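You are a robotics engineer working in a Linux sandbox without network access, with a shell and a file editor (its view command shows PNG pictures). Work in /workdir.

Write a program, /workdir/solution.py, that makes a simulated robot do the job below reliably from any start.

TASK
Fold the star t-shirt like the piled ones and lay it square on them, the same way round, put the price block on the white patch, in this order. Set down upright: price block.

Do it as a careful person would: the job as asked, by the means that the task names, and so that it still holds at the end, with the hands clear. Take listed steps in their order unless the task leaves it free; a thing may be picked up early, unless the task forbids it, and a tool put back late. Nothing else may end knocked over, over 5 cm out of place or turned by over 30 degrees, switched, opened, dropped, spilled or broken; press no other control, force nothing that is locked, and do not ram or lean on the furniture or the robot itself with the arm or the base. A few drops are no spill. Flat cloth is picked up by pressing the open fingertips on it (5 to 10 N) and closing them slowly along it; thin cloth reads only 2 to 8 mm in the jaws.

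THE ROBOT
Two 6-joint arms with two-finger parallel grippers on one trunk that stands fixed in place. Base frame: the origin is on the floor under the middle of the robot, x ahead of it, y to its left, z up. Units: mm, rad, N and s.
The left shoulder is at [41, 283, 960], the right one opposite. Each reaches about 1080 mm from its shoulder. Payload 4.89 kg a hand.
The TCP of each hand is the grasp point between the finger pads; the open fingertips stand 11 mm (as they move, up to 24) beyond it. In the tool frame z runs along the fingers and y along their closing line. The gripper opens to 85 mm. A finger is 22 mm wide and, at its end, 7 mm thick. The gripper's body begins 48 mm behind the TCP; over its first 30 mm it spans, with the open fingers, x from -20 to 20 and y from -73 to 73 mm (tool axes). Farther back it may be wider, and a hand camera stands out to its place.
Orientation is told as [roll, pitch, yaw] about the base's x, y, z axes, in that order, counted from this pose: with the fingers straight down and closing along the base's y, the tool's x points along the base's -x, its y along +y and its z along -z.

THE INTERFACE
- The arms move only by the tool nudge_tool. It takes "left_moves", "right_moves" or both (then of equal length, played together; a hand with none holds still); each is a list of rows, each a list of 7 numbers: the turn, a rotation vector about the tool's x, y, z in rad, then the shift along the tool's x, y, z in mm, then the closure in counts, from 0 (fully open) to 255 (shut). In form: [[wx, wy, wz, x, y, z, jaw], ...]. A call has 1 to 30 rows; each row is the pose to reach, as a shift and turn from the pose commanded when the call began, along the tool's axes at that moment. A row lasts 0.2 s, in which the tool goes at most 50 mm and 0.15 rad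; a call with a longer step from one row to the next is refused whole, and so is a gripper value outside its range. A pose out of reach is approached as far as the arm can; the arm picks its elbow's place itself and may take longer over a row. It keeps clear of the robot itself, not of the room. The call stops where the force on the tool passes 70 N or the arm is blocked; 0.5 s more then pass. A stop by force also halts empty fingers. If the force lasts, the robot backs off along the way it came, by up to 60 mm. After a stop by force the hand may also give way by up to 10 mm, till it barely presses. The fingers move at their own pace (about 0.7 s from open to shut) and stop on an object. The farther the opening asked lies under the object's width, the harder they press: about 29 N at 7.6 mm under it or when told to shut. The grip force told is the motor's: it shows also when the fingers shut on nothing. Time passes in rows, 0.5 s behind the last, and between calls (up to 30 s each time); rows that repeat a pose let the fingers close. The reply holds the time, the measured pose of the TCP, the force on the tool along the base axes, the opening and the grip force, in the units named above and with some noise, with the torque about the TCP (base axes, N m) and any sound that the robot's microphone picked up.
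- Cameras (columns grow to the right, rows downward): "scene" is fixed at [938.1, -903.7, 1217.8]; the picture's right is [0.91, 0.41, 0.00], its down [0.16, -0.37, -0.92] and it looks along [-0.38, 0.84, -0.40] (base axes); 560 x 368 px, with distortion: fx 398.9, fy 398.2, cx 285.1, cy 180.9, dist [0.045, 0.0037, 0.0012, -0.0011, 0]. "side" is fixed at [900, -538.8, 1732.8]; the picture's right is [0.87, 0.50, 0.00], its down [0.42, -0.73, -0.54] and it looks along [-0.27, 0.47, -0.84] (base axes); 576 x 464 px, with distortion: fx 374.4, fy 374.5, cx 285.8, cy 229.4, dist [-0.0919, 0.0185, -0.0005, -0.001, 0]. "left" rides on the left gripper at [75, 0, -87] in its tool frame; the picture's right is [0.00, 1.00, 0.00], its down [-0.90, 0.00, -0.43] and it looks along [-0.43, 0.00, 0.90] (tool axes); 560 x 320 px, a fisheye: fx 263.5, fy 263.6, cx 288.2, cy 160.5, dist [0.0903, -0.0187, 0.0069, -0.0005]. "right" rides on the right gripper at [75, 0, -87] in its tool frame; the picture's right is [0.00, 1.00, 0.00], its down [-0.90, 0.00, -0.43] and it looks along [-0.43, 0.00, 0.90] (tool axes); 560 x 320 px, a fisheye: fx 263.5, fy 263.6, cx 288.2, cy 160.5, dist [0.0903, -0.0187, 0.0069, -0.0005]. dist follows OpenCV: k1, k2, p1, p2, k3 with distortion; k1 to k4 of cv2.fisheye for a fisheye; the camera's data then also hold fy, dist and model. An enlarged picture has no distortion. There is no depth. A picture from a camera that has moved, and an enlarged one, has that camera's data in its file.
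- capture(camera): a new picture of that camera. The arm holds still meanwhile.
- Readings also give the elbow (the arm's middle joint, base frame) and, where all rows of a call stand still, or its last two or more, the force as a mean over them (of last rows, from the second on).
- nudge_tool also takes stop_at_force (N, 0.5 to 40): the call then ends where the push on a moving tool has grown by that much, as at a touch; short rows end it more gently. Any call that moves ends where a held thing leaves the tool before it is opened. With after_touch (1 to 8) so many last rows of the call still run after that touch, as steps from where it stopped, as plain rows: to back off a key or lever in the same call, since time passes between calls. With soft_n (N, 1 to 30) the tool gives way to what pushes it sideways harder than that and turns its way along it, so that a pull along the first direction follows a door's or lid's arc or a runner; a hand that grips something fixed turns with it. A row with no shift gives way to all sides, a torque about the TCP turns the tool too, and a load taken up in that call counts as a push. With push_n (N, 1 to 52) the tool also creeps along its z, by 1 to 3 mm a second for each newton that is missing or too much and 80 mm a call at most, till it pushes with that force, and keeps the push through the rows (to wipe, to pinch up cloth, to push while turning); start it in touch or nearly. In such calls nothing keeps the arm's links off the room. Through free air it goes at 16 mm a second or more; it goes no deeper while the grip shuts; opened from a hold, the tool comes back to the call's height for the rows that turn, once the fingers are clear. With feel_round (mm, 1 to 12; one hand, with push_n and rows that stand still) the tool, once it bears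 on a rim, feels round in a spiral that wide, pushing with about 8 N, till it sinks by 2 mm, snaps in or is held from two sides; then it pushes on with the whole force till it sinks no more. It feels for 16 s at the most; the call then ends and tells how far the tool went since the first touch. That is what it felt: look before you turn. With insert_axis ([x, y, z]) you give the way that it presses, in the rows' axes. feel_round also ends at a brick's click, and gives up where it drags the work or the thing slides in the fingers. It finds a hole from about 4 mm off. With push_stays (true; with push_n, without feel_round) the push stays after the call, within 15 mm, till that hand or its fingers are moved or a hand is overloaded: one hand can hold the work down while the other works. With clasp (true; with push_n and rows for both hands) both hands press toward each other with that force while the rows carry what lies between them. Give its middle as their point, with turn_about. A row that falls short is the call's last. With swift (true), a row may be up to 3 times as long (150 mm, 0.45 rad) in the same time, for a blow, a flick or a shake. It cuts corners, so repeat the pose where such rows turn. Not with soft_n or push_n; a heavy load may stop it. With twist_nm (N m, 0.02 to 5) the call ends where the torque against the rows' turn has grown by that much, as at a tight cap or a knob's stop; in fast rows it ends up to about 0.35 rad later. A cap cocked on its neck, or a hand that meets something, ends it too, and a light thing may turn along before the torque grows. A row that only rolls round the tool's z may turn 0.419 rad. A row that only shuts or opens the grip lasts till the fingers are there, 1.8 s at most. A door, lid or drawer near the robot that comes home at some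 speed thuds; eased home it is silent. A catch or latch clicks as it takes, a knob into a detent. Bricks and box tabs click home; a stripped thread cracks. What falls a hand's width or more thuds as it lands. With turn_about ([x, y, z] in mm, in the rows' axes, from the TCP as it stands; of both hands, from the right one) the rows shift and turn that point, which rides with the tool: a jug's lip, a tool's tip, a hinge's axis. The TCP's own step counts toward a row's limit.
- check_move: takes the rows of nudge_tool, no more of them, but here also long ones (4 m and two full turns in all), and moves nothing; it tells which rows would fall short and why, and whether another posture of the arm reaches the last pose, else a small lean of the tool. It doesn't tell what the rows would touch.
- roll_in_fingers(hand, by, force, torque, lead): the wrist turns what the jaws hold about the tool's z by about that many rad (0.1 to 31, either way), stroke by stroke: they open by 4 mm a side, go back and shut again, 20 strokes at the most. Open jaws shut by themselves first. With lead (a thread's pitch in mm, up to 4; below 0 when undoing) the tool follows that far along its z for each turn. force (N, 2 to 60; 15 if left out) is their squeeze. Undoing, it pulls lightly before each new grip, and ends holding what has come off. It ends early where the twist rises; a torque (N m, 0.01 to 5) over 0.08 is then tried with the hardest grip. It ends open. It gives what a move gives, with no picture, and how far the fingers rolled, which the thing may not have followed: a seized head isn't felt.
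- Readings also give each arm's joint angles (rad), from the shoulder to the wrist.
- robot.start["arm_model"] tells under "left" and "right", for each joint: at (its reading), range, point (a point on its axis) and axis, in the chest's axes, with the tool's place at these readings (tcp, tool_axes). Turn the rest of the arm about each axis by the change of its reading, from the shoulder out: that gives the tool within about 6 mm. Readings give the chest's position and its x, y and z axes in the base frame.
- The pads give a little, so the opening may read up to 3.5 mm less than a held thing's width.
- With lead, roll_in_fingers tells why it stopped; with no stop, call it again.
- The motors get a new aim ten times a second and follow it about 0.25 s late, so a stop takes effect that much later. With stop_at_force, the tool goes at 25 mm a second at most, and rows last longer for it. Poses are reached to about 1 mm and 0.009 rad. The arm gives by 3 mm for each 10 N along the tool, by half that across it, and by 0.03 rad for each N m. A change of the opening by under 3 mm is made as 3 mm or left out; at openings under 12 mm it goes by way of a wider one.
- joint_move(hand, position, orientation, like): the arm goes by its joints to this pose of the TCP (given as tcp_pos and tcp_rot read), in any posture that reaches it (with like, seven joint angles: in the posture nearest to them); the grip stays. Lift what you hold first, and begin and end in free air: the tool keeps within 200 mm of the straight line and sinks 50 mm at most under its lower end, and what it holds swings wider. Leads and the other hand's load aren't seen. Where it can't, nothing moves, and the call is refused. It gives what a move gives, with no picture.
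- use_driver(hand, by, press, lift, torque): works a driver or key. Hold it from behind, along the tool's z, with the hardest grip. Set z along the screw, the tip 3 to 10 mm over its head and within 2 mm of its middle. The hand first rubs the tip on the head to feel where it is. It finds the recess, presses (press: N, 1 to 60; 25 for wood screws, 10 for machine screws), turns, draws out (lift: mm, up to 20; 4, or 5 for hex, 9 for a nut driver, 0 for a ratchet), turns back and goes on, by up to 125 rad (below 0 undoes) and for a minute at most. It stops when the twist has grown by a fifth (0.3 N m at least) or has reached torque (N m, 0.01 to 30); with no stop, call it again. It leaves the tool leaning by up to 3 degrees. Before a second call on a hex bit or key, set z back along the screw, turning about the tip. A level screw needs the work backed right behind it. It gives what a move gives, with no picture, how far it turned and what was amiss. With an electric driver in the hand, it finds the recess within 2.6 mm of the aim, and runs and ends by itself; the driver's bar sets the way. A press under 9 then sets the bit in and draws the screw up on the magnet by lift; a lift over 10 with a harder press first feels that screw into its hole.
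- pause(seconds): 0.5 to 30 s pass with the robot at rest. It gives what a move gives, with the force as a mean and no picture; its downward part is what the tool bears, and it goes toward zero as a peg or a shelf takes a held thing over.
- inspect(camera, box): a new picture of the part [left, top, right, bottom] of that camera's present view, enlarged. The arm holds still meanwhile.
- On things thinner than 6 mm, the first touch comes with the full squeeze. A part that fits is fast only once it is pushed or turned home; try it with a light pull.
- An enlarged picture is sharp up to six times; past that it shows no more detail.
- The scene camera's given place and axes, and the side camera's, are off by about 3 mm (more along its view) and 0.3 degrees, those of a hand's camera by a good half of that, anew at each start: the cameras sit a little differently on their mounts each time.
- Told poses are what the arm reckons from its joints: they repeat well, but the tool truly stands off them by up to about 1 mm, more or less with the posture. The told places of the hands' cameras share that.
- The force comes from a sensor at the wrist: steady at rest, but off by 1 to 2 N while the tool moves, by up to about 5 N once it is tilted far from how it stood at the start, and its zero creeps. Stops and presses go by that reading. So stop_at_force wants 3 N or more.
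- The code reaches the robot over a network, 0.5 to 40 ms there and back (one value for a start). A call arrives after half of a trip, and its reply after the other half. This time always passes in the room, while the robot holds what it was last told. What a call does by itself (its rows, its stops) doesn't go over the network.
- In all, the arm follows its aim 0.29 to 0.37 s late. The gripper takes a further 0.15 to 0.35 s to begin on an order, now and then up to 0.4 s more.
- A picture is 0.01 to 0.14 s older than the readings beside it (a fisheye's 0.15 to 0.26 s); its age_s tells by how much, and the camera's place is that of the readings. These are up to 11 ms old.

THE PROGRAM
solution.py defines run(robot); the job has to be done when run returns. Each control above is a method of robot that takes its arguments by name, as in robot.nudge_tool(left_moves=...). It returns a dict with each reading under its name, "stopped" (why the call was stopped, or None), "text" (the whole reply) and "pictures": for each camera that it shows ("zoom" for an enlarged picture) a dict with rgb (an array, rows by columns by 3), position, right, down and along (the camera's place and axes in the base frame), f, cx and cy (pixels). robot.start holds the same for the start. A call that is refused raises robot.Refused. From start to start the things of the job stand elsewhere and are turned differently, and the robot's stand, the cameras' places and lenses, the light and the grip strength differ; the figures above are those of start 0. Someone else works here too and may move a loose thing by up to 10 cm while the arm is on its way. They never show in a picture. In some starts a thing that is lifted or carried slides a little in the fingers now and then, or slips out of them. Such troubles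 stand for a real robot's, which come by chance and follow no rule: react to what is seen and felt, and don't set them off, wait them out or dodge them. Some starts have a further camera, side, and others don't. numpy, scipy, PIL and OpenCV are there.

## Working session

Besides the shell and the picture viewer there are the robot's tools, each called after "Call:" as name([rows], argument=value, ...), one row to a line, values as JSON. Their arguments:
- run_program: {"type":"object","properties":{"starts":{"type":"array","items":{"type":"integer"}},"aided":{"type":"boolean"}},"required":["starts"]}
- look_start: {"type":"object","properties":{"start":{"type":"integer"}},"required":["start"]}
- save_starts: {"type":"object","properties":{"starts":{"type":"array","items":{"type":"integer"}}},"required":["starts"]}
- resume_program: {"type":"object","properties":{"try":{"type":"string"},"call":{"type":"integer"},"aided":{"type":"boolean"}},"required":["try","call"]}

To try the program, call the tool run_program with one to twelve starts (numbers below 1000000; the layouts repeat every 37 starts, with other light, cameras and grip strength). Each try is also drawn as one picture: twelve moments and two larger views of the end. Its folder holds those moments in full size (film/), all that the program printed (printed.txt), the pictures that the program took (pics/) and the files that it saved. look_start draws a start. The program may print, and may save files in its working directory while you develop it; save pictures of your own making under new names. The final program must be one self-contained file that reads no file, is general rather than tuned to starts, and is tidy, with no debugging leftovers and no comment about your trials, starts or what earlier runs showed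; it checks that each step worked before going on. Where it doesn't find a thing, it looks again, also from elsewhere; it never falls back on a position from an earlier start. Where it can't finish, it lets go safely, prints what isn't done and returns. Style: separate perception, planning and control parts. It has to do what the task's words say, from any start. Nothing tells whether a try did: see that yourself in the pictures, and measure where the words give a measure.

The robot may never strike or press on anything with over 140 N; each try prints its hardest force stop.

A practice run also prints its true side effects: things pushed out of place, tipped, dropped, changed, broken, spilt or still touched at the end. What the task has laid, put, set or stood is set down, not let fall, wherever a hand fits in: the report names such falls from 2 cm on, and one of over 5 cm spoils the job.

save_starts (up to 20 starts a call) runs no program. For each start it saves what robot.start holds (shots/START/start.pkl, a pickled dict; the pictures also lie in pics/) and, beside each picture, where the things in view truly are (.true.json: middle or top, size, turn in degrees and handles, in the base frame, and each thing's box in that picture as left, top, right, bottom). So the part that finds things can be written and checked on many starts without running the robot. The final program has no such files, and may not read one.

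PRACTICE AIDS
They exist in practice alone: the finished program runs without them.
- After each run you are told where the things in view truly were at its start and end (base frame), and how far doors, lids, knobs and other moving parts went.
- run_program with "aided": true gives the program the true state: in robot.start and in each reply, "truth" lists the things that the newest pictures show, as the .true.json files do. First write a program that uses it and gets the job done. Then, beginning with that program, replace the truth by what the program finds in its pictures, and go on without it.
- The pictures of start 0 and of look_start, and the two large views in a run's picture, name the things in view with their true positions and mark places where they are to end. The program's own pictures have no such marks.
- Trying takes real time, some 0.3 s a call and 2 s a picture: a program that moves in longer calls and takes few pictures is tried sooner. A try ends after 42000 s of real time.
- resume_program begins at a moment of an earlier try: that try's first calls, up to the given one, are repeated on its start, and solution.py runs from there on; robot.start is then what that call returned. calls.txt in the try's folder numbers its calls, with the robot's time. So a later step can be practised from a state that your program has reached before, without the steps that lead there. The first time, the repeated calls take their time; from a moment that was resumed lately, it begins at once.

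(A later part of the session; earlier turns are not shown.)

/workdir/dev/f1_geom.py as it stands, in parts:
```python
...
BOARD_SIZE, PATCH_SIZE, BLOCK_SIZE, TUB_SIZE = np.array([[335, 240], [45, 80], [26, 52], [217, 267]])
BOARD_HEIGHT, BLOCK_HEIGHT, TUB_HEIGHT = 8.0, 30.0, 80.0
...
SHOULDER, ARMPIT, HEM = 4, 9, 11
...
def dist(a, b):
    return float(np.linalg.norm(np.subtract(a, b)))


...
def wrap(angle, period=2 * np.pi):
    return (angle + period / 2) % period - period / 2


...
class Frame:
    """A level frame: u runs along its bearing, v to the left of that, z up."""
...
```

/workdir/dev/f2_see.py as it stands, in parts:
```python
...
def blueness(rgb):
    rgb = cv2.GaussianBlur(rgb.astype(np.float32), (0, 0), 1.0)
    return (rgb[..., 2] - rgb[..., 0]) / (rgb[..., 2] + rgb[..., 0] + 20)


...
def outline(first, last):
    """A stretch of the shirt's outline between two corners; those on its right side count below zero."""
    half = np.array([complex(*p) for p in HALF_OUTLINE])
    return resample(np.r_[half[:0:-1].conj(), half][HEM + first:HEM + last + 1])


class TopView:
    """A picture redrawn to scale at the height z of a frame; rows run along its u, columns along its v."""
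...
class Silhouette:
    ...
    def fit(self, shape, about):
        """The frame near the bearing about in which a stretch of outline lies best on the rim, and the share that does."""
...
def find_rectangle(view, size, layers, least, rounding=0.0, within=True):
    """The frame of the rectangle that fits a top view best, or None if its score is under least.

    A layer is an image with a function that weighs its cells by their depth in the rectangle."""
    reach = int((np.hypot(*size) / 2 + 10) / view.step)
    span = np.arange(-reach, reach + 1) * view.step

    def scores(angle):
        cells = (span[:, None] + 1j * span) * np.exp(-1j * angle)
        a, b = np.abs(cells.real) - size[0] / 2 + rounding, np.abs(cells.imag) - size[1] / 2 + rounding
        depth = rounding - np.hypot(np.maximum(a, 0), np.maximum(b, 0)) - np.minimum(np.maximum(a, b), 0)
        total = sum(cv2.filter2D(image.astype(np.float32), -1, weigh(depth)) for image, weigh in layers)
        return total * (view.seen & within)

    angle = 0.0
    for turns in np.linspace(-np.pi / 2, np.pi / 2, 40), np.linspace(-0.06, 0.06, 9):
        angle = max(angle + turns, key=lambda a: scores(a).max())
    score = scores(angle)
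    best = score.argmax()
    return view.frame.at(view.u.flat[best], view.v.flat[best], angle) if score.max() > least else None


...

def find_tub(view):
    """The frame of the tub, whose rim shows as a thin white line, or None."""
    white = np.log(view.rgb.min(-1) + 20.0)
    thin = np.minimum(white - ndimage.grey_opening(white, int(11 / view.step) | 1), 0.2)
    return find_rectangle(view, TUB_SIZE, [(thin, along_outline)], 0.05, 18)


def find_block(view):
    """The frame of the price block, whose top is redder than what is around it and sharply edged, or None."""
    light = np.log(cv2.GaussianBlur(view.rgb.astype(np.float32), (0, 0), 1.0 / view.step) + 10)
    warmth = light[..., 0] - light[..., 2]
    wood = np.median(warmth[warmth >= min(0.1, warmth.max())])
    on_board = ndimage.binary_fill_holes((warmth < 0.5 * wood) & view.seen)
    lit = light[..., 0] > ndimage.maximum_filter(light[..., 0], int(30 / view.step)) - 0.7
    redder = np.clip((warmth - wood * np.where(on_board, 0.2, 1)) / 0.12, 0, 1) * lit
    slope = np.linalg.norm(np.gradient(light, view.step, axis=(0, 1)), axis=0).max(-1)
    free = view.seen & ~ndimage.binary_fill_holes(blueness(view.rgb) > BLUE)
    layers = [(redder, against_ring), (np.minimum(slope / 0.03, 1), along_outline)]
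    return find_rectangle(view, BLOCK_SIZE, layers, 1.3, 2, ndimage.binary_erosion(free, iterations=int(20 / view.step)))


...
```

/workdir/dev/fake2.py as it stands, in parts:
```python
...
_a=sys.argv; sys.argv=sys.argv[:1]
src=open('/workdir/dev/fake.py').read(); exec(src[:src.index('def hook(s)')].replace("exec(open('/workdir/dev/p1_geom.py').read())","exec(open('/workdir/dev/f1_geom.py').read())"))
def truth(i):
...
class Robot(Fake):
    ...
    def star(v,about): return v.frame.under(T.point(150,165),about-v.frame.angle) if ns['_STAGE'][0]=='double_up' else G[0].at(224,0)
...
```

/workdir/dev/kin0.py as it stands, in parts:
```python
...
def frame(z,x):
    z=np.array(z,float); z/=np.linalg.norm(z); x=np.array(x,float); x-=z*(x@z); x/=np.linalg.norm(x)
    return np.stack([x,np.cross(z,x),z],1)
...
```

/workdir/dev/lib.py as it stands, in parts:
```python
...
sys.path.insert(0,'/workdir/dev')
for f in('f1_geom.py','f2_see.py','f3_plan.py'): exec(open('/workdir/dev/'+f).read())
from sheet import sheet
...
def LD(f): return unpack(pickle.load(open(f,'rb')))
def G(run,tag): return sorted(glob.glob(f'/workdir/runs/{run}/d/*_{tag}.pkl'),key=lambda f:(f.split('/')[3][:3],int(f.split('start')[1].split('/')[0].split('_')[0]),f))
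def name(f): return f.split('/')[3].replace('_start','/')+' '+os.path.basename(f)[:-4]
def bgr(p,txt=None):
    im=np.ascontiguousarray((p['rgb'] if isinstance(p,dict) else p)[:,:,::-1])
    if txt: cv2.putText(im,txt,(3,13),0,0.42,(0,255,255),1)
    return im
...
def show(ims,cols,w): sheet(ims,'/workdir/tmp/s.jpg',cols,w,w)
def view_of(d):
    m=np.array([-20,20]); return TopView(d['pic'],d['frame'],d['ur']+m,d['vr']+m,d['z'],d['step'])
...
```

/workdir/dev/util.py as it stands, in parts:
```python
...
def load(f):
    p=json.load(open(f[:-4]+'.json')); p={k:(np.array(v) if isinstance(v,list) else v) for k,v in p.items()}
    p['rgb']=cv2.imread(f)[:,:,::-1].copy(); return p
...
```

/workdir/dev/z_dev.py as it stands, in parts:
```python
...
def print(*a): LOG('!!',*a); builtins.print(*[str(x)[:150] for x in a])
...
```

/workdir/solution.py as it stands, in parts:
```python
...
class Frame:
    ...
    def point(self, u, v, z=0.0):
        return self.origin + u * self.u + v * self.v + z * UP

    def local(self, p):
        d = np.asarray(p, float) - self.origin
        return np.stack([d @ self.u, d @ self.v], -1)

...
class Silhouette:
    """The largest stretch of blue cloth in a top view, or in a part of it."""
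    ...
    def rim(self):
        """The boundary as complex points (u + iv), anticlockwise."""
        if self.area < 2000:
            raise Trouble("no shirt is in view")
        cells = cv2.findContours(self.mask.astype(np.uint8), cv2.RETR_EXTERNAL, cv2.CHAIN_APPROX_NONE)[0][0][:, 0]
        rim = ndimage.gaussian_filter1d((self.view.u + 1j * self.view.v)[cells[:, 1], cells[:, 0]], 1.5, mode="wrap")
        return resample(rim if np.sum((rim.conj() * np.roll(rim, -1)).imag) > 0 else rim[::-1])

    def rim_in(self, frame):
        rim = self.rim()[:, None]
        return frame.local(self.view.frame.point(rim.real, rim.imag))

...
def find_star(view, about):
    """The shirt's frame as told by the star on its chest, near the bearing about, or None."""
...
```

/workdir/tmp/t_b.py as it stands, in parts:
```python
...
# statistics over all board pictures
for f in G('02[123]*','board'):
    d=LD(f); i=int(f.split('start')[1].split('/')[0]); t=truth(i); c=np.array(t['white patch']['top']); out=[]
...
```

View /workdir/tmp/s.jpg

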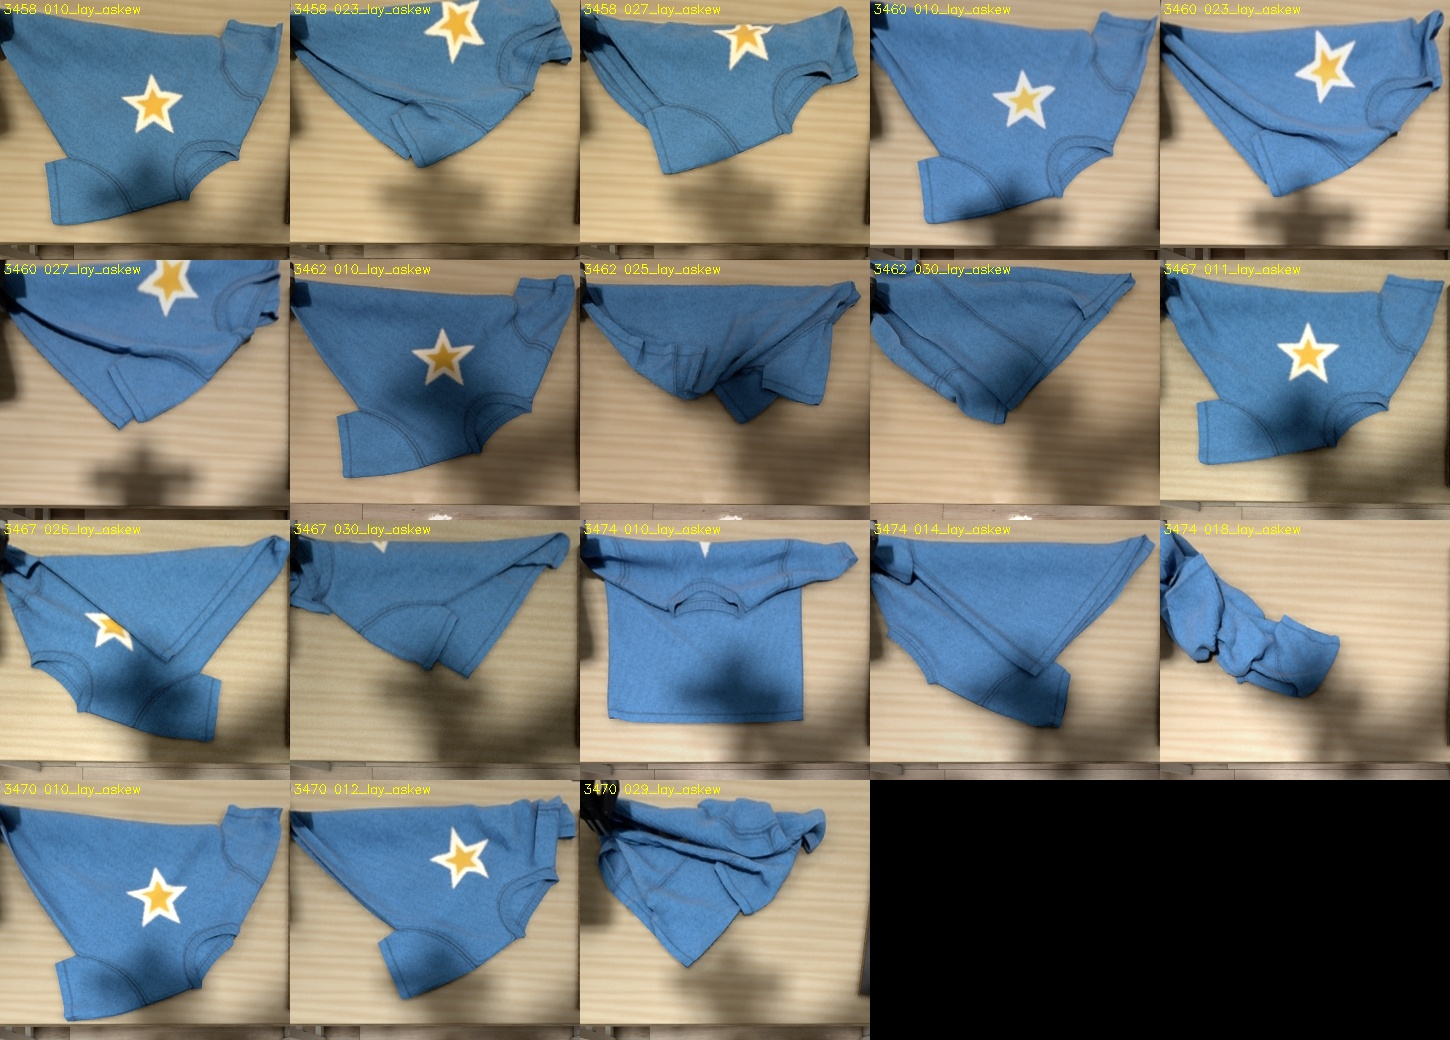

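```bash
cd /workdir; cat > tmp/t_exp.py <<'EOF'
import glob,pickle,numpy as np
print(sorted(int(np.median(pickle.load(open(f,'rb'))['pictures'][h]['rgb'])) for f in glob.glob('/workdir/shots/50??/start.pkl') for h in('left','right')))
EOF
python3 tmp/t_exp.py; for s in 3458 3460 3462 3474; do echo $s; grep -E "^(TIP|   truth|fit)" runs/023_start$s/log.txt | tail -n +6 | grep -v "^fit" | cut -c1-110 | tail -8; done
```

```text
[94, 100, 102, 105, 105, 113, 115, 116, 118, 120, 121, 122, 125, 127, 127, 128, 128, 130, 132, 133, 133, 136, 136, 141, 143, 143, 145, 145, 147, 148, 148, 150, 151, 152, 152, 157, 163, 164, 167, 169]
3458
   truth [[343, 253], [42, 259], [-10, 347], [352, 347], [167, 241]] 0.5 top 28.0
   truth [[307, -6], [302, -109], [252, 8], [239, 3], [335, -16]] 0.3 top 87.0
TIP 1 [-12.5, -2.7, -3.2] 420 [378.8, 414.8, 288.8, 161.8]
TIP 3 [6.6, 9.9, -0.2] 435 [223.8, -3.2, 307.8, 429.8]
   truth [[162, 424], [315, 600], [125, 376], [305, 139], [290, 185]] 0.53 top 66.0
TIP 3 [-53.9, -42.2, 16.8] 301 [146.8, 109.8, 203.8, 306.8]
TIP 1 [-25.6, -16.2, 9.8] 426 [308.8, 435.8, 355.8, 43.8]
   truth [[151, 439], [310, 599], [114, 451], [287, 142], [233, 225]] 0.5 top 71.0
3460
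   truth [[337, 251], [34, 250], [63, 306], [353, 342], [170, 233]] 0.47 top 28.0
   truth [[318, 19], [308, -66], [257, -80], [277, 4], [345, -13]] 0.3 top 89.0
TIP 1 [-20.4, 0.6, -0.2] 408 [345.8, 405.8, 284.8, 139.8]
TIP 3 [6.2, -11.3, 3.8] 454 [227.8, 6.8, 323.8, 449.8]
   truth [[128, 448], [308, 601], [78, 402], [267, 137], [219, 181]] 0.54 top 60.0
TIP 3 [-35.3, -15.0, 1.8] 299 [178.8, 112.8, 245.8, 295.8]
TIP 1 [-17.7, 0.3, -1.2] 411 [289.8, 400.8, 250.8, 16.8]
   truth [[139, 419], [307, 592], [137, 361], [315, 151], [313, 173]] 0.52 top 61.0
3462
   truth [[367, 77], [316, -17], [272, 94], [302, 85], [360, 50]] 0.3 top 90.0
TIP 1 [-18.4, -7.2, -2.5] 400 [361.5, 395.5, 264.5, 158.5]
TIP 2 [176.0, -6.6, -94.5] 444 [153.5, -6.5, 327.5, 400.5]
   truth [[252, 436], [318, 599], [136, 325], [173, 201], [324, 154]] 0.46 top 70.0
TIP 1 [4.6, -28.1, -24.5] 338 [276.5, 313.5, 264.5, 178.5]
TIP 3 [24.5, -62.5, -28.5] 423 [142.5, 33.5, 332.5, 393.5]
TIP 3 [26.8, -59.9, -34.5] 428 [143.5, 33.5, 332.5, 391.5]
   truth [[225, 309], [315, 207], [130, 393], [401, 604], [270, 571]] 0.5 top 82.0
3474
TIP 1 [9.6, -11.9, -6.4] 362 [238.6, 355.6, 309.6, 61.6]
TIP 3 [-0.8, 13.5, 1.6] 437 [217.6, -6.4, 288.6, 431.6]
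   truth [[155, 315], [368, 147], [62, 299], [306, 600], [176, 534]] 0.6 top 62.0
TIP 1 [11.2, 20.2, -4.4] 436 [315.6, 425.6, 332.6, -29.4]
TIP 3 [-1.6, -0.1, 2.6] 444 [202.6, -1.4, 289.6, 444.6]
   truth [[259, 567], [243, 547], [193, 304], [300, 601], [171, 497]] 0.26 top 121.0
```

```bash
cd /workdir; cat > tmp/t_edges.py <<'EOF'
import sys; sys.path.insert(0,'/workdir/dev')
from lib import *
for run in sys.argv[1].split(','):
    rows=[]
    for f in G(run+'_*','piled'):
        d=LD(f); v=view_of(d); P=d['frame']; rim=Silhouette(v).rim_in(P); S=find_star(v,P.angle)
        side=lambda u,s:s*(s*rim[np.abs(rim[:,0]-u)<8,1]).max() if (np.abs(rim[:,0]-u)<8).any() else np.nan
        end=lambda w,s:s*(s*rim[np.abs(rim[:,1]-w)<8,0]).max()
        st=P.local(S.point(-161,0)) if S else [np.nan]*2
        r=[side(u,1) for u in(-80,0,65)]+[side(u,-1) for u in(-80,0,65)]+[end(w,-1) for w in(60,0,-60)]+[end(w,1) for w in(60,-60)]+[*st,np.degrees(S.angle-P.angle) if S else np.nan]
        rows.append(r)
        if len(sys.argv)>2: print(name(f)[4:8],int(name(f)[4:8])%37,np.round(r).astype(int).tolist())
    if rows: print(run,len(rows),'mean',np.nanmean(rows,0).round().astype(int).tolist(),'\n   sd',np.nanstd(rows,0).round().astype(int).tolist())
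print('left(u=-80,0,65) right(same) near(v=60,0,-60) far(60,-60) star(u,v) angle')
EOF
python3 tmp/t_edges.py 021,022; python3 tmp/t_edges.py 023 1; grep -h "seek the pile \[" runs/023_*/log.txt | head -5; grep STROKE -A1 dev/old1/f3_plan.py | head -2; grep -h -A1 "^STROKE" runs/021_start3373/solution.py
```

```text
021 6 mean [83, 96, 98, -98, -102, -101, -105, -107, -104, 111, 111, -48, -3, 1] 
   sd [1, 2, 4, 6, 5, 6, 3, 1, 2, 2, 4, 5, 4, 3]
022 5 mean [85, 95, 97, -104, -100, -99, -109, -112, -110, 108, 108, -46, -1, -2] 
   sd [2, 8, 4, 9, 8, 4, 3, 2, 1, 7, 9, 13, 6, 5]
left(u=-80,0,65) right(same) near(v=60,0,-60) far(60,-60) star(u,v) angle
3441 0 [109, 112, 114, -87, -90, -91, -119, -115, -108, 100, 107, -56, 3, 2]
3441 0 [110, 119, 116, -90, -90, -90, -108, -108, -109, 113, 111, -53, 11, 2]
3442 1 [105, 107, 108, -97, -96, -100, -112, -113, -113, 96, 99, -51, -8, -1]
3455 14 [84, 102, 107, -91, -96, -95, -107, -111, -108, 114, 108, -44, 2, -4]
3458 17 [104, 111, 105, -83, -89, -97, -103, -106, -104, 111, 105, -41, 3, -4]
3459 18 [103, 109, 109, -95, -92, -95, -108, -112, -110, 113, 124, -35, -4, -7]
3459 18 [113, 109, 102, -110, -106, -100, -110, -118, -126, 114, 110, -36, 5, -8]
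3460 19 [98, 108, 102, -88, -97, -101, -106, -109, -107, 115, 114, -39, 0, -7]
3462 21 [94, 108, 112, -89, -93, -97, -105, -109, -107, 116, 114, -38, 0, -3]
3467 26 [100, 109, 108, -90, -96, -97, -105, -109, -106, 109, 108, -50, 4, -3]
3469 28 [112, 112, 108, -94, -102, -103, -119, -118, -115, 109, 99, -48, 8, -4]
3470 29 [107, 122, 113, -82, -85, -86, -108, -116, -116, 101, 86, -54, 10, 2]
023 12 mean [103, 111, 109, -91, -94, -96, -109, -112, -111, 109, 107, -45, 3, -3] 
   sd [8, 5, 4, 7, 6, 5, 5, 4, 6, 6, 9, 7, 5, 4]
left(u=-80,0,65) right(same) near(v=60,0,-60) far(60,-60) star(u,v) angle
seek the pile [([820, -205, 789], 1.9), [218.0, 181.0], ([938, -199, 789], 1.9)]
seek the pile [([820, -205, 789], 1.9), [217.0, 180.0], ([938, -199, 789], 1.9)]
seek the pile [([821, -205, 789], 2.0), [217.0, 180.0], ([939, -199, 789], 2.0)]
seek the pile [([913, -328, 788], 3.4), [216.0, 180.0], ([1031, -319, 788], 3.4)]
seek the pile [([914, -240, 788], 2.8), [217.0, 180.0], ([1032, -231, 788], 2.8)]
STROKE = {"left": [(-25, 335), (144, 168), (60, 110), (-20, 55), (-88, 24)],
          "right": [(-40, 335), (129, 168), (60, 110), (-20, 55), (-72, 24)]}
STROKE = {"left": [(-25, 335), (144, 168), (60, 110), (-20, 55), (-88, 24)],
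          "right": [(-40, 335), (129, 168), (60, 110), (-20, 55), (-72, 24)]}
```

```bash
cd /workdir/runs; grep -A4 "^TIP 2" 023_start3442/log.txt | head -12 | cut -c1-170; for s in 3441 3458 3460 3470 3455; do grep -A2 "== lay_askew" 023_start$s/log.txt | grep "t=" | sed -E 's/r=[0-9]+ //; s/   t=[0-9.]+ //' | cut -c1-150; echo; done; grep -A12 "== return_tub" 023_start3470/log.txt | cut -c1-150; grep "seek the tub" 023_start3470/log.txt
```

```text
TIP 2 [-62.1, -12.5, -9.3] 300 [32.7, 172.7, 288.7, 151.7]
   t=279.9 r=4908 n=7 l:[864, 5, 1072] F[1.6, 0.6, -0.5] gap 54.3  
   t=281.6 r=4959 n=2 l:[864, 5, 1072] F[1.4, 0.4, -0.6] gap 0.0  
   t=283.3 r=5001 n=5 l:[762, 62, 1085] F[1.2, 0.5, -0.1] gap 70.9  
   t=286.6 r=5080 n=13 l:[780, 133, 987] F[1.8, -0.8, 0.3] gap 85.2  
--
TIP 2 [-89.9, -9.2, -13.3] 307 [32.7, 172.7, 288.7, 151.7]
   t=293.5 r=5244 n=7 l:[835, 8, 1068] F[1.9, 0.6, -0.5] gap 54.0  
   t=295.4 r=5291 n=2 l:[835, 9, 1068] F[1.5, 0.6, -0.4] gap 0.0  
   t=297.1 r=5332 n=5 l:[734, 65, 1081] F[1.5, 0.6, 0.1] gap 70.5  
   t=300.4 r=5408 n=13 l:[781, 133, 1107] F[1.4, -0.1, -0.5] gap 85.2  
--
n=13 l:[563, 384, 1117] F[0.4, -1.1, -1.5] gap 3.2 r:[571, -43, 1118] F[0.1, 0.4, -0.3] gap 2.9  
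n=14 l:[902, 401, 789] F[0.2, -0.3, -0.4] gap 3.2 r:[908, -51, 788] F[-0.1, 0.6, 0.1] gap 2.9  
n=12 l:[564, 384, 1116] F[0.2, -1.0, -1.4] gap 2.9 r:[570, -44, 1116] F[0.8, 0.8, -0.9] gap 4.1  
n=14 l:[903, 402, 786] F[-0.2, -0.6, -0.7] gap 2.9 r:[907, -51, 785] F[-0.3, 0.6, -0.5] gap 4.1  

n=12 l:[516, 468, 1118] F[0.4, -0.2, 0.2] gap 1.9 r:[520, 42, 1118] F[0.4, 0.1, -0.1] gap 2.4  
n=14 l:[855, 487, 789] F[0.2, -0.2, 0.1] gap 1.9 r:[858, 32, 790] F[-0.4, -0.5, 0.4] gap 2.4  
n=12 l:[515, 467, 1115] F[0.2, -1.0, -0.1] gap 1.9 r:[522, 43, 1115] F[0.0, 0.2, -0.7] gap 3.5  
n=14 l:[854, 486, 787] F[1.2, -0.7, 0.3] gap 1.9 r:[858, 32, 784] F[-0.6, 0.6, -0.3] gap 3.5  
n=12 l:[517, 465, 1118] F[0.8, -0.6, 0.8] gap 2.4 r:[522, 45, 1115] F[0.6, 0.0, 0.1] gap 2.9  
n=14 l:[854, 485, 786] F[0.1, -1.1, -0.9] gap 2.4 r:[858, 33, 784] F[-0.1, 0.6, -0.2] gap 2.9  

n=12 l:[617, 444, 1118] F[0.7, -0.6, -0.2] gap 1.9 r:[621, 17, 1118] F[0.9, 0.8, -0.9] gap 2.4  
n=14 l:[956, 459, 790] F[0.3, -0.4, -0.3] gap 1.9 r:[955, 5, 788] F[0.2, 0.8, -0.7] gap 2.4  
n=12 l:[617, 442, 1116] F[0.8, -0.5, 0.4] gap 1.9 r:[622, 16, 1116] F[0.6, 0.6, -1.0] gap 1.7  
n=14 l:[954, 460, 784] F[-0.1, 0.0, 0.7] gap 1.9 r:[955, 5, 784] F[-0.2, -0.1, 0.2] gap 1.7  
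n=11 l:[615, 435, 1114] F[0.6, -0.7, 0.1] gap 2.4 r:[622, 25, 1116] F[0.1, 0.7, -1.1] gap 4.3  
n=14 l:[954, 451, 786] F[0.3, -0.7, -0.2] gap 2.4 r:[954, 14, 784] F[-0.1, 0.3, -1.0] gap 4.3  

n=13 l:[662, 351, 1118] F[-0.3, -0.5, 0.0] gap 2.1 r:[662, -76, 1117] F[1.3, -0.3, -1.7] gap 2.1  
n=14 l:[1002, 365, 789] F[0.0, 0.5, -0.3] gap 2.1 r:[998, -88, 788] F[0.6, -0.7, -1.7] gap 2.1  
n=12 l:[662, 352, 1118] F[-0.4, -0.4, 0.0] gap 2.1 r:[664, -76, 1112] F[1.1, 0.0, -1.9] gap 5.1  
n=14 l:[1001, 365, 789] F[-0.5, -0.7, -0.2] gap 2.1 r:[997, -88, 782] F[1.4, -0.2, -1.8] gap 5.1  
n=12 l:[662, 302, 1115] F[-0.1, -0.8, 0.4] gap 3.6 r:[664, -26, 1113] F[0.4, -0.3, -1.4] gap 2.7  
n=14 l:[1000, 316, 785] F[-1.1, -2.5, 0.1] gap 3.6 r:[995, -41, 781] F[0.8, 2.7, -1.9] gap 2.7  

n=12 l:[660, 291, 1118] F[-0.5, 0.9, -1.1] gap 2.1 r:[663, -135, 1118] F[1.3, 1.2, -1.8] gap 2.4  
n=14 l:[1000, 307, 790] F[-0.6, -0.5, -1.3] gap 2.1 r:[1000, -146, 790] F[0.6, 0.5, -1.5] gap 2.4  

== return_tub
   t=385.4 r=6742 n=11 l:[788, 410, 1241] F[-0.1, -0.1, -0.3] gap 85.2 r:[696, -255, 977] F[0.0, -0.9, -0.3] gap 85.2  
seek the tub ([686, 701, 740], -90.0)
   t=389.0 r=6747 n=13 l:[553, 703, 852] F[-0.4, 0.2, 0.4] gap 33.9  
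   t=391.2 r=6748 n=1 l:[553, 703, 812] F[-0.2, 0.2, 0.4] gap 33.9  
   t=392.6 r=6750 n=4 l:[553, 701, 811] F[0.2, 0.1, 0.1] gap 0.0  
!! The tub: the load slipped out of a hand.
   t=395.5 r=6752 n=9 l:[552, 707, 943] F[0.1, 0.2, -0.5] gap 30.0  
   t=398.8 r=6755 n=13 l:[787, 411, 1243] F[-0.7, 0.0, -0.3] gap 85.2 r:[696, -256, 977] F[0.0, -0.5, -0.8] gap 85.2  
seek the tub ([686, 701, 740], -90.0)
   t=402.3 r=6760 n=13 l:[553, 700, 853] F[0.7, 0.1, 0.4] gap 33.9  
   t=404.5 r=6762 n=1 l:[553, 700, 813] F[-0.2, 0.2, 0.4] gap 33.9  
   t=406.0 r=6763 n=4 l:[552, 700, 810] F[0.1, 0.1, 0.1] gap 0.0  
seek the tub ([926, 391, 740], 19.1)
seek the tub ([928, 581, 740], 0.3)
seek the tub ([686, 701, 740], -90.0)
seek the tub ([686, 701, 740], -90.0)
seek the tub ([926, 581, 740], -0.6)
seek the tub ([946, 421, 740], -71.5)
seek the tub ([954, 373, 740], -71.5)
```

```bash
cd /workdir; cat > tmp/t_tub.py <<'EOF'
import sys; sys.path.insert(0,'/workdir/dev')
from lib import *
ims=[]
fs=[G('023_start3470','return_tub')[k] for k in(0,2,3)]+[G('022_start3423','return_tub')[-1],G('022_start3425','return_tub')[-1],G('022_start3433','return_tub')[-1]]
for f in fs:
    d=LD(f); v=view_of(d); F=find_tub(v); im=np.ascontiguousarray(v.rgb[...,::-1])
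    if F:
        c=[v.frame.local(F.point(a*108,b*133)) for a,b in((1,1),(1,-1),(-1,-1),(-1,1))]
        cv2.polylines(im,[np.int32([[(p[1]-v.v[0,0])/v.step,(p[0]-v.u[0,0])/v.step] for p in c])],True,(0,0,255),1)
    ims.append(bgr(im[::-1,::-1,::-1],name(f)[4:]))
show(ims,6,240)
EOF
python3 tmp/t_tub.py
```

```text
(no output)
```

View /workdir/tmp/s.jpg

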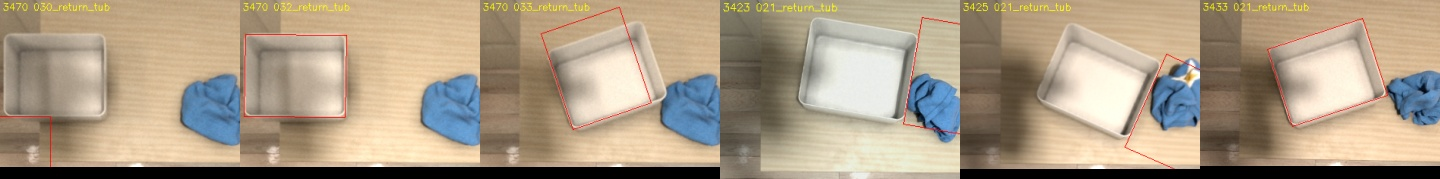

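```bash
cd /workdir; cat > tmp/t_tub2.py <<'EOF'
import sys; sys.path.insert(0,'/workdir/dev')
from lib import *
import os
cache='/workdir/tmp/tubs.pkl'
if not os.path.exists(cache):
    out=[]
    for tag in('survey','make_room','return_tub'):
        for f in G('02*',tag):
            d=LD(f)
            if d.get('z')!=TUB_HEIGHT or not d.get('truth'): continue
            t=[x for x in d['truth'] if x['name']=='white tub']
            if t: out.append((name(f),view_of(d),t[0]['centre'],t[0]['yaw']))
    pickle.dump([(n,v.__dict__|{'frame':(v.frame.origin,v.frame.angle)},c,y) for n,v,c,y in out],open(cache,'wb'))
data=[]
for n,dd,c,y in pickle.load(open(cache,'rb')):
    v=TopView.__new__(TopView); v.__dict__=dd; v.frame=Frame(*dd['frame']); data.append((n,v,c,y))
def rect(view,size,layers,rounding,turns):
    reach = int((np.hypot(*size) / 2 + 10) / view.step); span = np.arange(-reach, reach + 1) * view.step
    def scores(angle):
        cells = (span[:, None] + 1j * span) * np.exp(-1j * angle)
        a, b = np.abs(cells.real) - size[0] / 2 + rounding, np.abs(cells.imag) - size[1] / 2 + rounding
        depth = rounding - np.hypot(np.maximum(a, 0), np.maximum(b, 0)) - np.minimum(np.maximum(a, b), 0)
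        return sum(cv2.filter2D(image.astype(np.float32), -1, weigh(depth),borderType=cv2.BORDER_CONSTANT) for image, weigh in layers)*view.seen
    return [(a,scores(a)) for a in turns]
res=[]
for n,v,c,y in data[::int(sys.argv[1])]:
    white = np.log(v.rgb.min(-1) + 20.0)
    thin = np.minimum(white - ndimage.grey_opening(white, int(11 / v.step) | 1), 0.1)*ndimage.binary_erosion(v.seen,iterations=4)
    tint=blueness(v.rgb); wood=np.percentile(tint[v.seen],25)
    pale=np.clip((tint-wood)/0.06,0,1)*v.seen
    S=rect(v,TUB_SIZE,[(thin/0.1,along_outline),(pale,against_ring)],18,np.linspace(-np.pi/2,np.pi/2,40))
    good,bad=-9,-9
    for a,s in S:
        ok=(np.linalg.norm((v.points-c)[...,:2],axis=-1)<14)&(abs(wrap(a+v.frame.angle-np.radians(y+90),np.pi))<0.13)
        far=(np.linalg.norm((v.points-c)[...,:2],axis=-1)>22)|(abs(wrap(a+v.frame.angle-np.radians(y+90),np.pi))>0.2)
        if ok.any(): good=max(good,s[ok].max())
        bad=max(bad,s[far].max())
    res.append((round(good-bad,2),round(good,2),n))
print(len(res),[(float(a),float(b),n) for a,b,n in sorted(res)[:8]]); print('good',np.percentile([r[1] for r in res],[0,10,50]),'bad',np.percentile([r[1]-r[0] for r in res],[50,90,100]))
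EOF
python3 tmp/t_tub2.py 1
```

```text
0 []Traceback (most recent call last):
  File "/workdir/tmp/t_tub2.py", line 39, in <module>
    print(len(res),[(float(a),float(b),n) for a,b,n in sorted(res)[:8]]); print('good',np.percentile([r[1] for r in res],[0,10,50]),'bad',np.percentile([r[1]-r[0] for r in res],[50,90,100]))
                                                                                       ~~~~~~~~~~~~~^^^^^^^^^^^^^^^^^^^^^^^^^^^^^^^
    return _quantile_unchecked(
        a, q, axis, out, overwrite_input, method, keepdims, weights)
    return _ureduce(a,
                    func=_quantile_ureduce_func,
    ...<5 lines>...
                    overwrite_input=overwrite_input,
                    method=method)
    r = func(a, **kwargs)
    result = _quantile(arr,
                       quantiles=q,
    ...<2 lines>...
                       out=out,
                       weights=wgt)
    slices_having_nans = np.isnan(arr[-1, ...])
                                  ~~~^^^^^^^^^
IndexError: index -1 is out of bounds for axis 0 with size 0
```

```bash
cd /workdir; rm tmp/tubs.pkl; python3 - <<'EOF'
import sys; sys.path.insert(0,'/workdir/dev')
from lib import *
d=LD(G('023_start3470','return_tub')[2]); print(d['z'],[ (t['name'],t.get('yaw')) for t in d['truth']])
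d=LD(G('023_start3470','survey')[3]); print(d['z'],[ (t['name'],t.get('yaw')) for t in d['truth']])
EOF
```

```text
80.0 [('blue star t-shirt', None), ('price block', 123.0), ('white patch', -97.0), ('folded blue t-shirt', -96.0), ('black stall board', -97.0), ('folded blue t-shirt', -98.0)]
80.0 [('blue star t-shirt', None), ('price block', 123.0), ('white patch', -90.0), ('folded blue t-shirt', -89.0), ('black stall board', -90.0), ('folded blue t-shirt', -92.0)]
```

```bash
cd /workdir/dev; python3 - <<'EOF'
def sub(f,a,b):
    s=open(f).read(); assert s.count(a)==1,(f,a,s.count(a)); open(f,'w').write(s.replace(a,b))
def between(f,a,b,new):
    s=open(f).read(); i=s.index(a); j=s.index(b,i); open(f,'w').write(s[:i]+new+s[j:])
between('f2_see.py','def find_tub(view):','def find_block(','''def find_tub(view):
    """The frame of the tub, which is paler than the wood and whose rim shows as a thin white line, or None."""
    white, tint = np.log(view.rgb.min(-1) + 20.0), blueness(view.rgb)
    thin = np.minimum((white - ndimage.grey_opening(white, int(11 / view.step) | 1)) / 0.1, 1)
    pale = np.clip((tint - np.percentile(tint[view.seen], 25)) / 0.06, 0, 1)
    seen = ndimage.binary_erosion(view.seen, iterations=4)
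    return find_rectangle(view, TUB_SIZE, [(thin * seen, along_outline), (pale * seen, against_ring)], 0.6, 18)


''')
sub('f2_see.py','''        total = sum(cv2.filter2D(image.astype(np.float32), -1, weigh(depth)) for image, weigh in layers)''','''        total = sum(cv2.filter2D(image.astype(np.float32), -1, weigh(depth), borderType=cv2.BORDER_REPLICATE)
                    for image, weigh in layers)''')
EOF
cd ..; cat > tmp/t_tub2.py <<'EOF'
import sys; sys.path.insert(0,'/workdir/dev')
from lib import *
import lib
old={}
for f in('f1_geom.py','f2_see.py'): exec(open('/workdir/dev/old2/'+f).read(),old)
sc=[0]; src=open('/workdir/dev/f2_see.py').read().replace("    best = score.argmax()\n","    best = score.argmax(); SC[0]=score.max()\n"); new={'SC':sc}
exec(open('/workdir/dev/f1_geom.py').read()+src,new)
ims=[]; S=[]
for tag in('survey','make_room','return_tub'):
    for f in G('02[123]*',tag):
        d=LD(f)
        if d.get('z')!=TUB_HEIGHT: continue
        v=view_of(d); A=old['find_tub'](v); B=new['find_tub'](v); S.append(sc[0])
        if A is None or B is None or dist(A.origin,B.origin)>5 or abs(wrap(A.angle-B.angle,np.pi))>0.04:
            im=np.ascontiguousarray(v.rgb[...,::-1])
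            for F,col in((A,(0,0,255)),(B,(0,200,0))):
                if F:
                    c=[v.frame.local(F.point(a*108,b*133)) for a,b in((1,1),(1,-1),(-1,-1),(-1,1))]
                    cv2.polylines(im,[np.int32([[(p[1]-v.v[0,0])/v.step,(p[0]-v.u[0,0])/v.step] for p in c])],True,col,1)
            ims.append(bgr(im[::-1,::-1,::-1],name(f)[4:12]+' %.2f'%sc[0]))
print(len(S),np.percentile(S,[0,5,50]).round(2),len(ims)); show(ims[:18],6,230)
EOF
python3 tmp/t_tub2.py
```

```text
141 [0.75 1.04 1.26] 8
```

View /workdir/tmp/s.jpg

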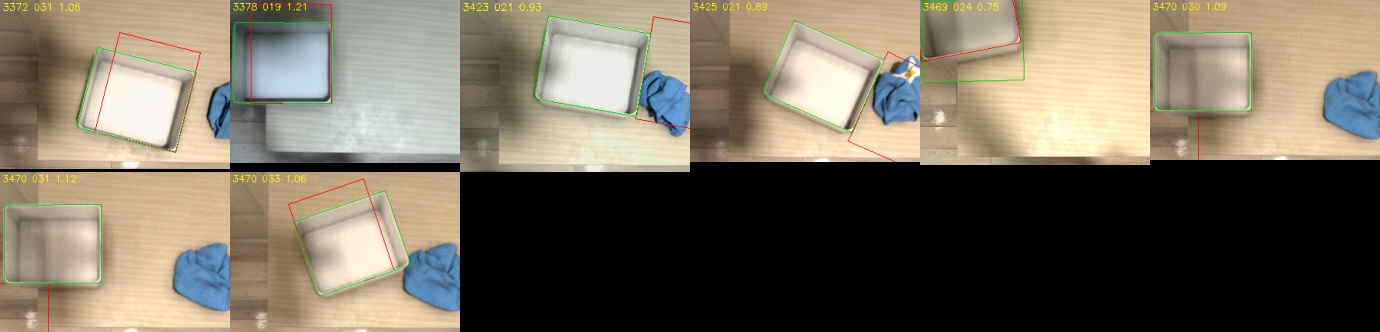

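```bash
cd /workdir; cat > tmp/t_fit.py <<'EOF'
import sys; sys.path.insert(0,'/workdir/dev')
from lib import *
for f in G('02[123]*','lay_askew'):
    d=LD(f); t=[x for x in d['truth'] if 'star' in x['name']]
    if not t: continue
    t=t[0]; T=d['T']; oc=np.array(t['own_corners']); v=view_of(d); S=Silhouette(v)
    L=int(np.linalg.norm(T.local(oc)-[300,600],axis=1).argmin()); R=int(np.linalg.norm(T.local(oc)-[300,150],axis=1).argmin())
    F0,s0=S.fit(outline(-ARMPIT,SHOULDER),T.angle-2.43)
    F,s=S.fit(outline(-8,-1),T.angle-2.43); M,m=S.fit(outline(1,8),T.angle+2.43)
    e=lambda F,sg:min(dist(F.point(-113,sg*253)[:2],oc[k][:2]) for k in(2,3))
    if (L,R)==(1,3) and s0>0.85 and s>0.85 and m<s and dist(F.point(-66,-145),F0.point(-66,-145))<5: continue
    st=find_star(v,0)
    print(name(f)[4:12],(L,R),'long %.2f'%s0,'short %.2f'%s,round(e(F,-1)),'d',round(dist(F.point(-66,-145),F0.point(-66,-145))),'| mir %.2f'%m,round(e(M,1)),'star' if st else '')
EOF
python3 tmp/t_fit.py
```

```text
3367 016 (3, 2) long 0.55 short 0.88 326 d 211 | mir 0.93 316 star
3367 019 (0, 2) long 0.85 short 0.98 4 d 1 | mir 0.70 210 
3367 022 (0, 2) long 0.96 short 1.00 4 d 2 | mir 0.69 232 
3367 029 (2, 0) long 0.49 short 0.70 210 d 110 | mir 0.94 13 star
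3369 010 (1, 3) long 0.79 short 0.81 7 d 0 | mir 0.62 239 star
3369 013 (2, 3) long 0.63 short 0.93 266 d 1 | mir 0.85 252 
3369 016 (2, 3) long 0.66 short 0.94 242 d 1 | mir 0.91 216 
3369 019 (2, 0) long 0.36 short 0.67 147 d 53 | mir 0.88 10 
3369 022 (2, 0) long 0.37 short 0.70 165 d 44 | mir 0.90 9 
3370 012 (1, 3) long 0.43 short 0.58 65 d 56 | mir 0.66 45 
3370 015 (1, 3) long 0.82 short 0.97 6 d 0 | mir 0.68 125 star
3370 018 (2, 3) long 0.46 short 0.47 190 d 106 | mir 0.78 224 
3370 021 (1, 3) long 0.83 short 0.92 3 d 0 | mir 0.68 239 star
3371 016 (3, 2) long 0.53 short 0.91 344 d 214 | mir 0.94 337 star
3371 019 (3, 1) long 0.48 short 0.71 215 d 116 | mir 0.97 5 
3372 014 (0, 2) long 0.87 short 0.99 13 d 0 | mir 0.62 222 
3372 017 (0, 2) long 1.00 short 1.00 11 d 0 | mir 0.68 230 
3372 029 (1, 3) long 0.79 short 0.98 9 d 1 | mir 0.68 52 
3376 016 (3, 2) long 0.61 short 0.93 321 d 209 | mir 0.93 314 star
3376 019 (0, 2) long 0.72 short 0.93 12 d 1 | mir 0.58 93 
3376 022 (0, 2) long 0.91 short 0.99 13 d 1 | mir 0.68 219 
3382 018 (2, 0) long 0.47 short 0.67 231 d 119 | mir 0.87 14 star
3382 022 (0, 2) long 0.89 short 1.00 14 d 1 | mir 0.60 14 
3382 025 (0, 2) long 0.96 short 0.96 13 d 1 | mir 0.62 218 
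3404 010 (2, 3) long 0.37 short 0.58 49 d 90 | mir 0.85 229 
3405 010 (2, 3) long 0.49 short 0.53 54 d 16 | mir 0.68 19 
3405 013 (1, 3) long 0.46 short 0.43 200 d 205 | mir 0.69 219 
3405 016 (2, 3) long 0.50 short 0.77 280 d 1 | mir 0.70 282 
3405 019 (0, 2) long 0.74 short 0.93 5 d 1 | mir 0.70 204 
3407 010 (1, 3) long 0.55 short 0.71 205 d 184 | mir 0.67 24 
3407 013 (1, 3) long 0.54 short 0.60 9 d 3 | mir 0.38 243 star
3407 016 (0, 2) long 0.91 short 0.93 4 d 1 | mir 0.73 233 
3407 022 (1, 3) long 0.68 short 0.81 11 d 4 | mir 0.59 29 
3421 010 (1, 3) long 0.60 short 0.59 242 d 256 | mir 0.57 20 
3421 013 (1, 3) long 0.46 short 0.50 197 d 193 | mir 0.49 77 
3421 018 (2, 0) long 0.36 short 0.53 27 d 39 | mir 0.93 12 
3423 010 (1, 3) long 0.45 short 0.67 236 d 280 | mir 0.82 14 
3423 013 (1, 3) long 0.53 short 0.47 210 d 190 | mir 0.47 239 
3423 016 (2, 0) long 0.49 short 0.64 87 d 126 | mir 0.69 6 
3423 019 (1, 2) long 0.53 short 0.42 84 d 449 | mir 0.42 127 
3425 010 (2, 3) long 0.41 short 0.57 15 d 3 | mir 0.57 19 
3425 013 (2, 3) long 0.52 short 0.74 39 d 17 | mir 0.74 242 
3425 016 (1, 3) long 0.57 short 0.86 11 d 2 | mir 0.69 177 
3425 019 (2, 0) long 0.41 short 0.59 267 d 1 | mir 0.46 235 
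3433 010 (2, 3) long 0.34 short 0.66 208 d 256 | mir 0.73 17 
3433 013 (2, 0) long 0.45 short 0.65 157 d 116 | mir 0.90 14 
3433 016 (0, 2) long 0.64 short 0.93 17 d 1 | mir 0.70 89 
3433 019 (3, 1) long 0.36 short 0.65 198 d 52 | mir 0.92 13 
3458 023 (1, 3) long 0.55 short 0.62 15 d 14 | mir 0.65 13 star
3458 027 (1, 3) long 0.63 short 0.87 11 d 0 | mir 0.68 128 
3459 023 (1, 3) long 0.77 short 0.97 9 d 0 | mir 0.68 162 star
3460 023 (1, 3) long 0.64 short 0.73 15 d 2 | mir 0.66 18 star
3460 027 (1, 3) long 0.42 short 0.59 56 d 6 | mir 0.66 34 star
3462 025 (1, 3) long 0.40 short 0.53 11 d 165 | mir 0.62 106 
3462 030 (3, 1) long 0.46 short 0.69 28 d 224 | mir 0.66 16 star
3467 026 (2, 0) long 0.45 short 0.68 234 d 123 | mir 0.95 7 star
3467 030 (2, 0) long 0.49 short 0.69 63 d 232 | mir 0.52 90 
3470 010 (1, 3) long 0.81 short 0.97 18 d 0 | mir 0.68 230 star
3470 029 (0, 3) long 0.44 short 0.59 153 d 4 | mir 0.79 145 
3474 010 (2, 3) long 0.64 short 0.91 237 d 0 | mir 0.93 266 
3474 014 (3, 1) long 0.35 short 0.65 171 d 49 | mir 0.88 13 
3474 018 (3, 2) long 0.35 short 0.58 100 d 31 | mir 0.66 102 
```

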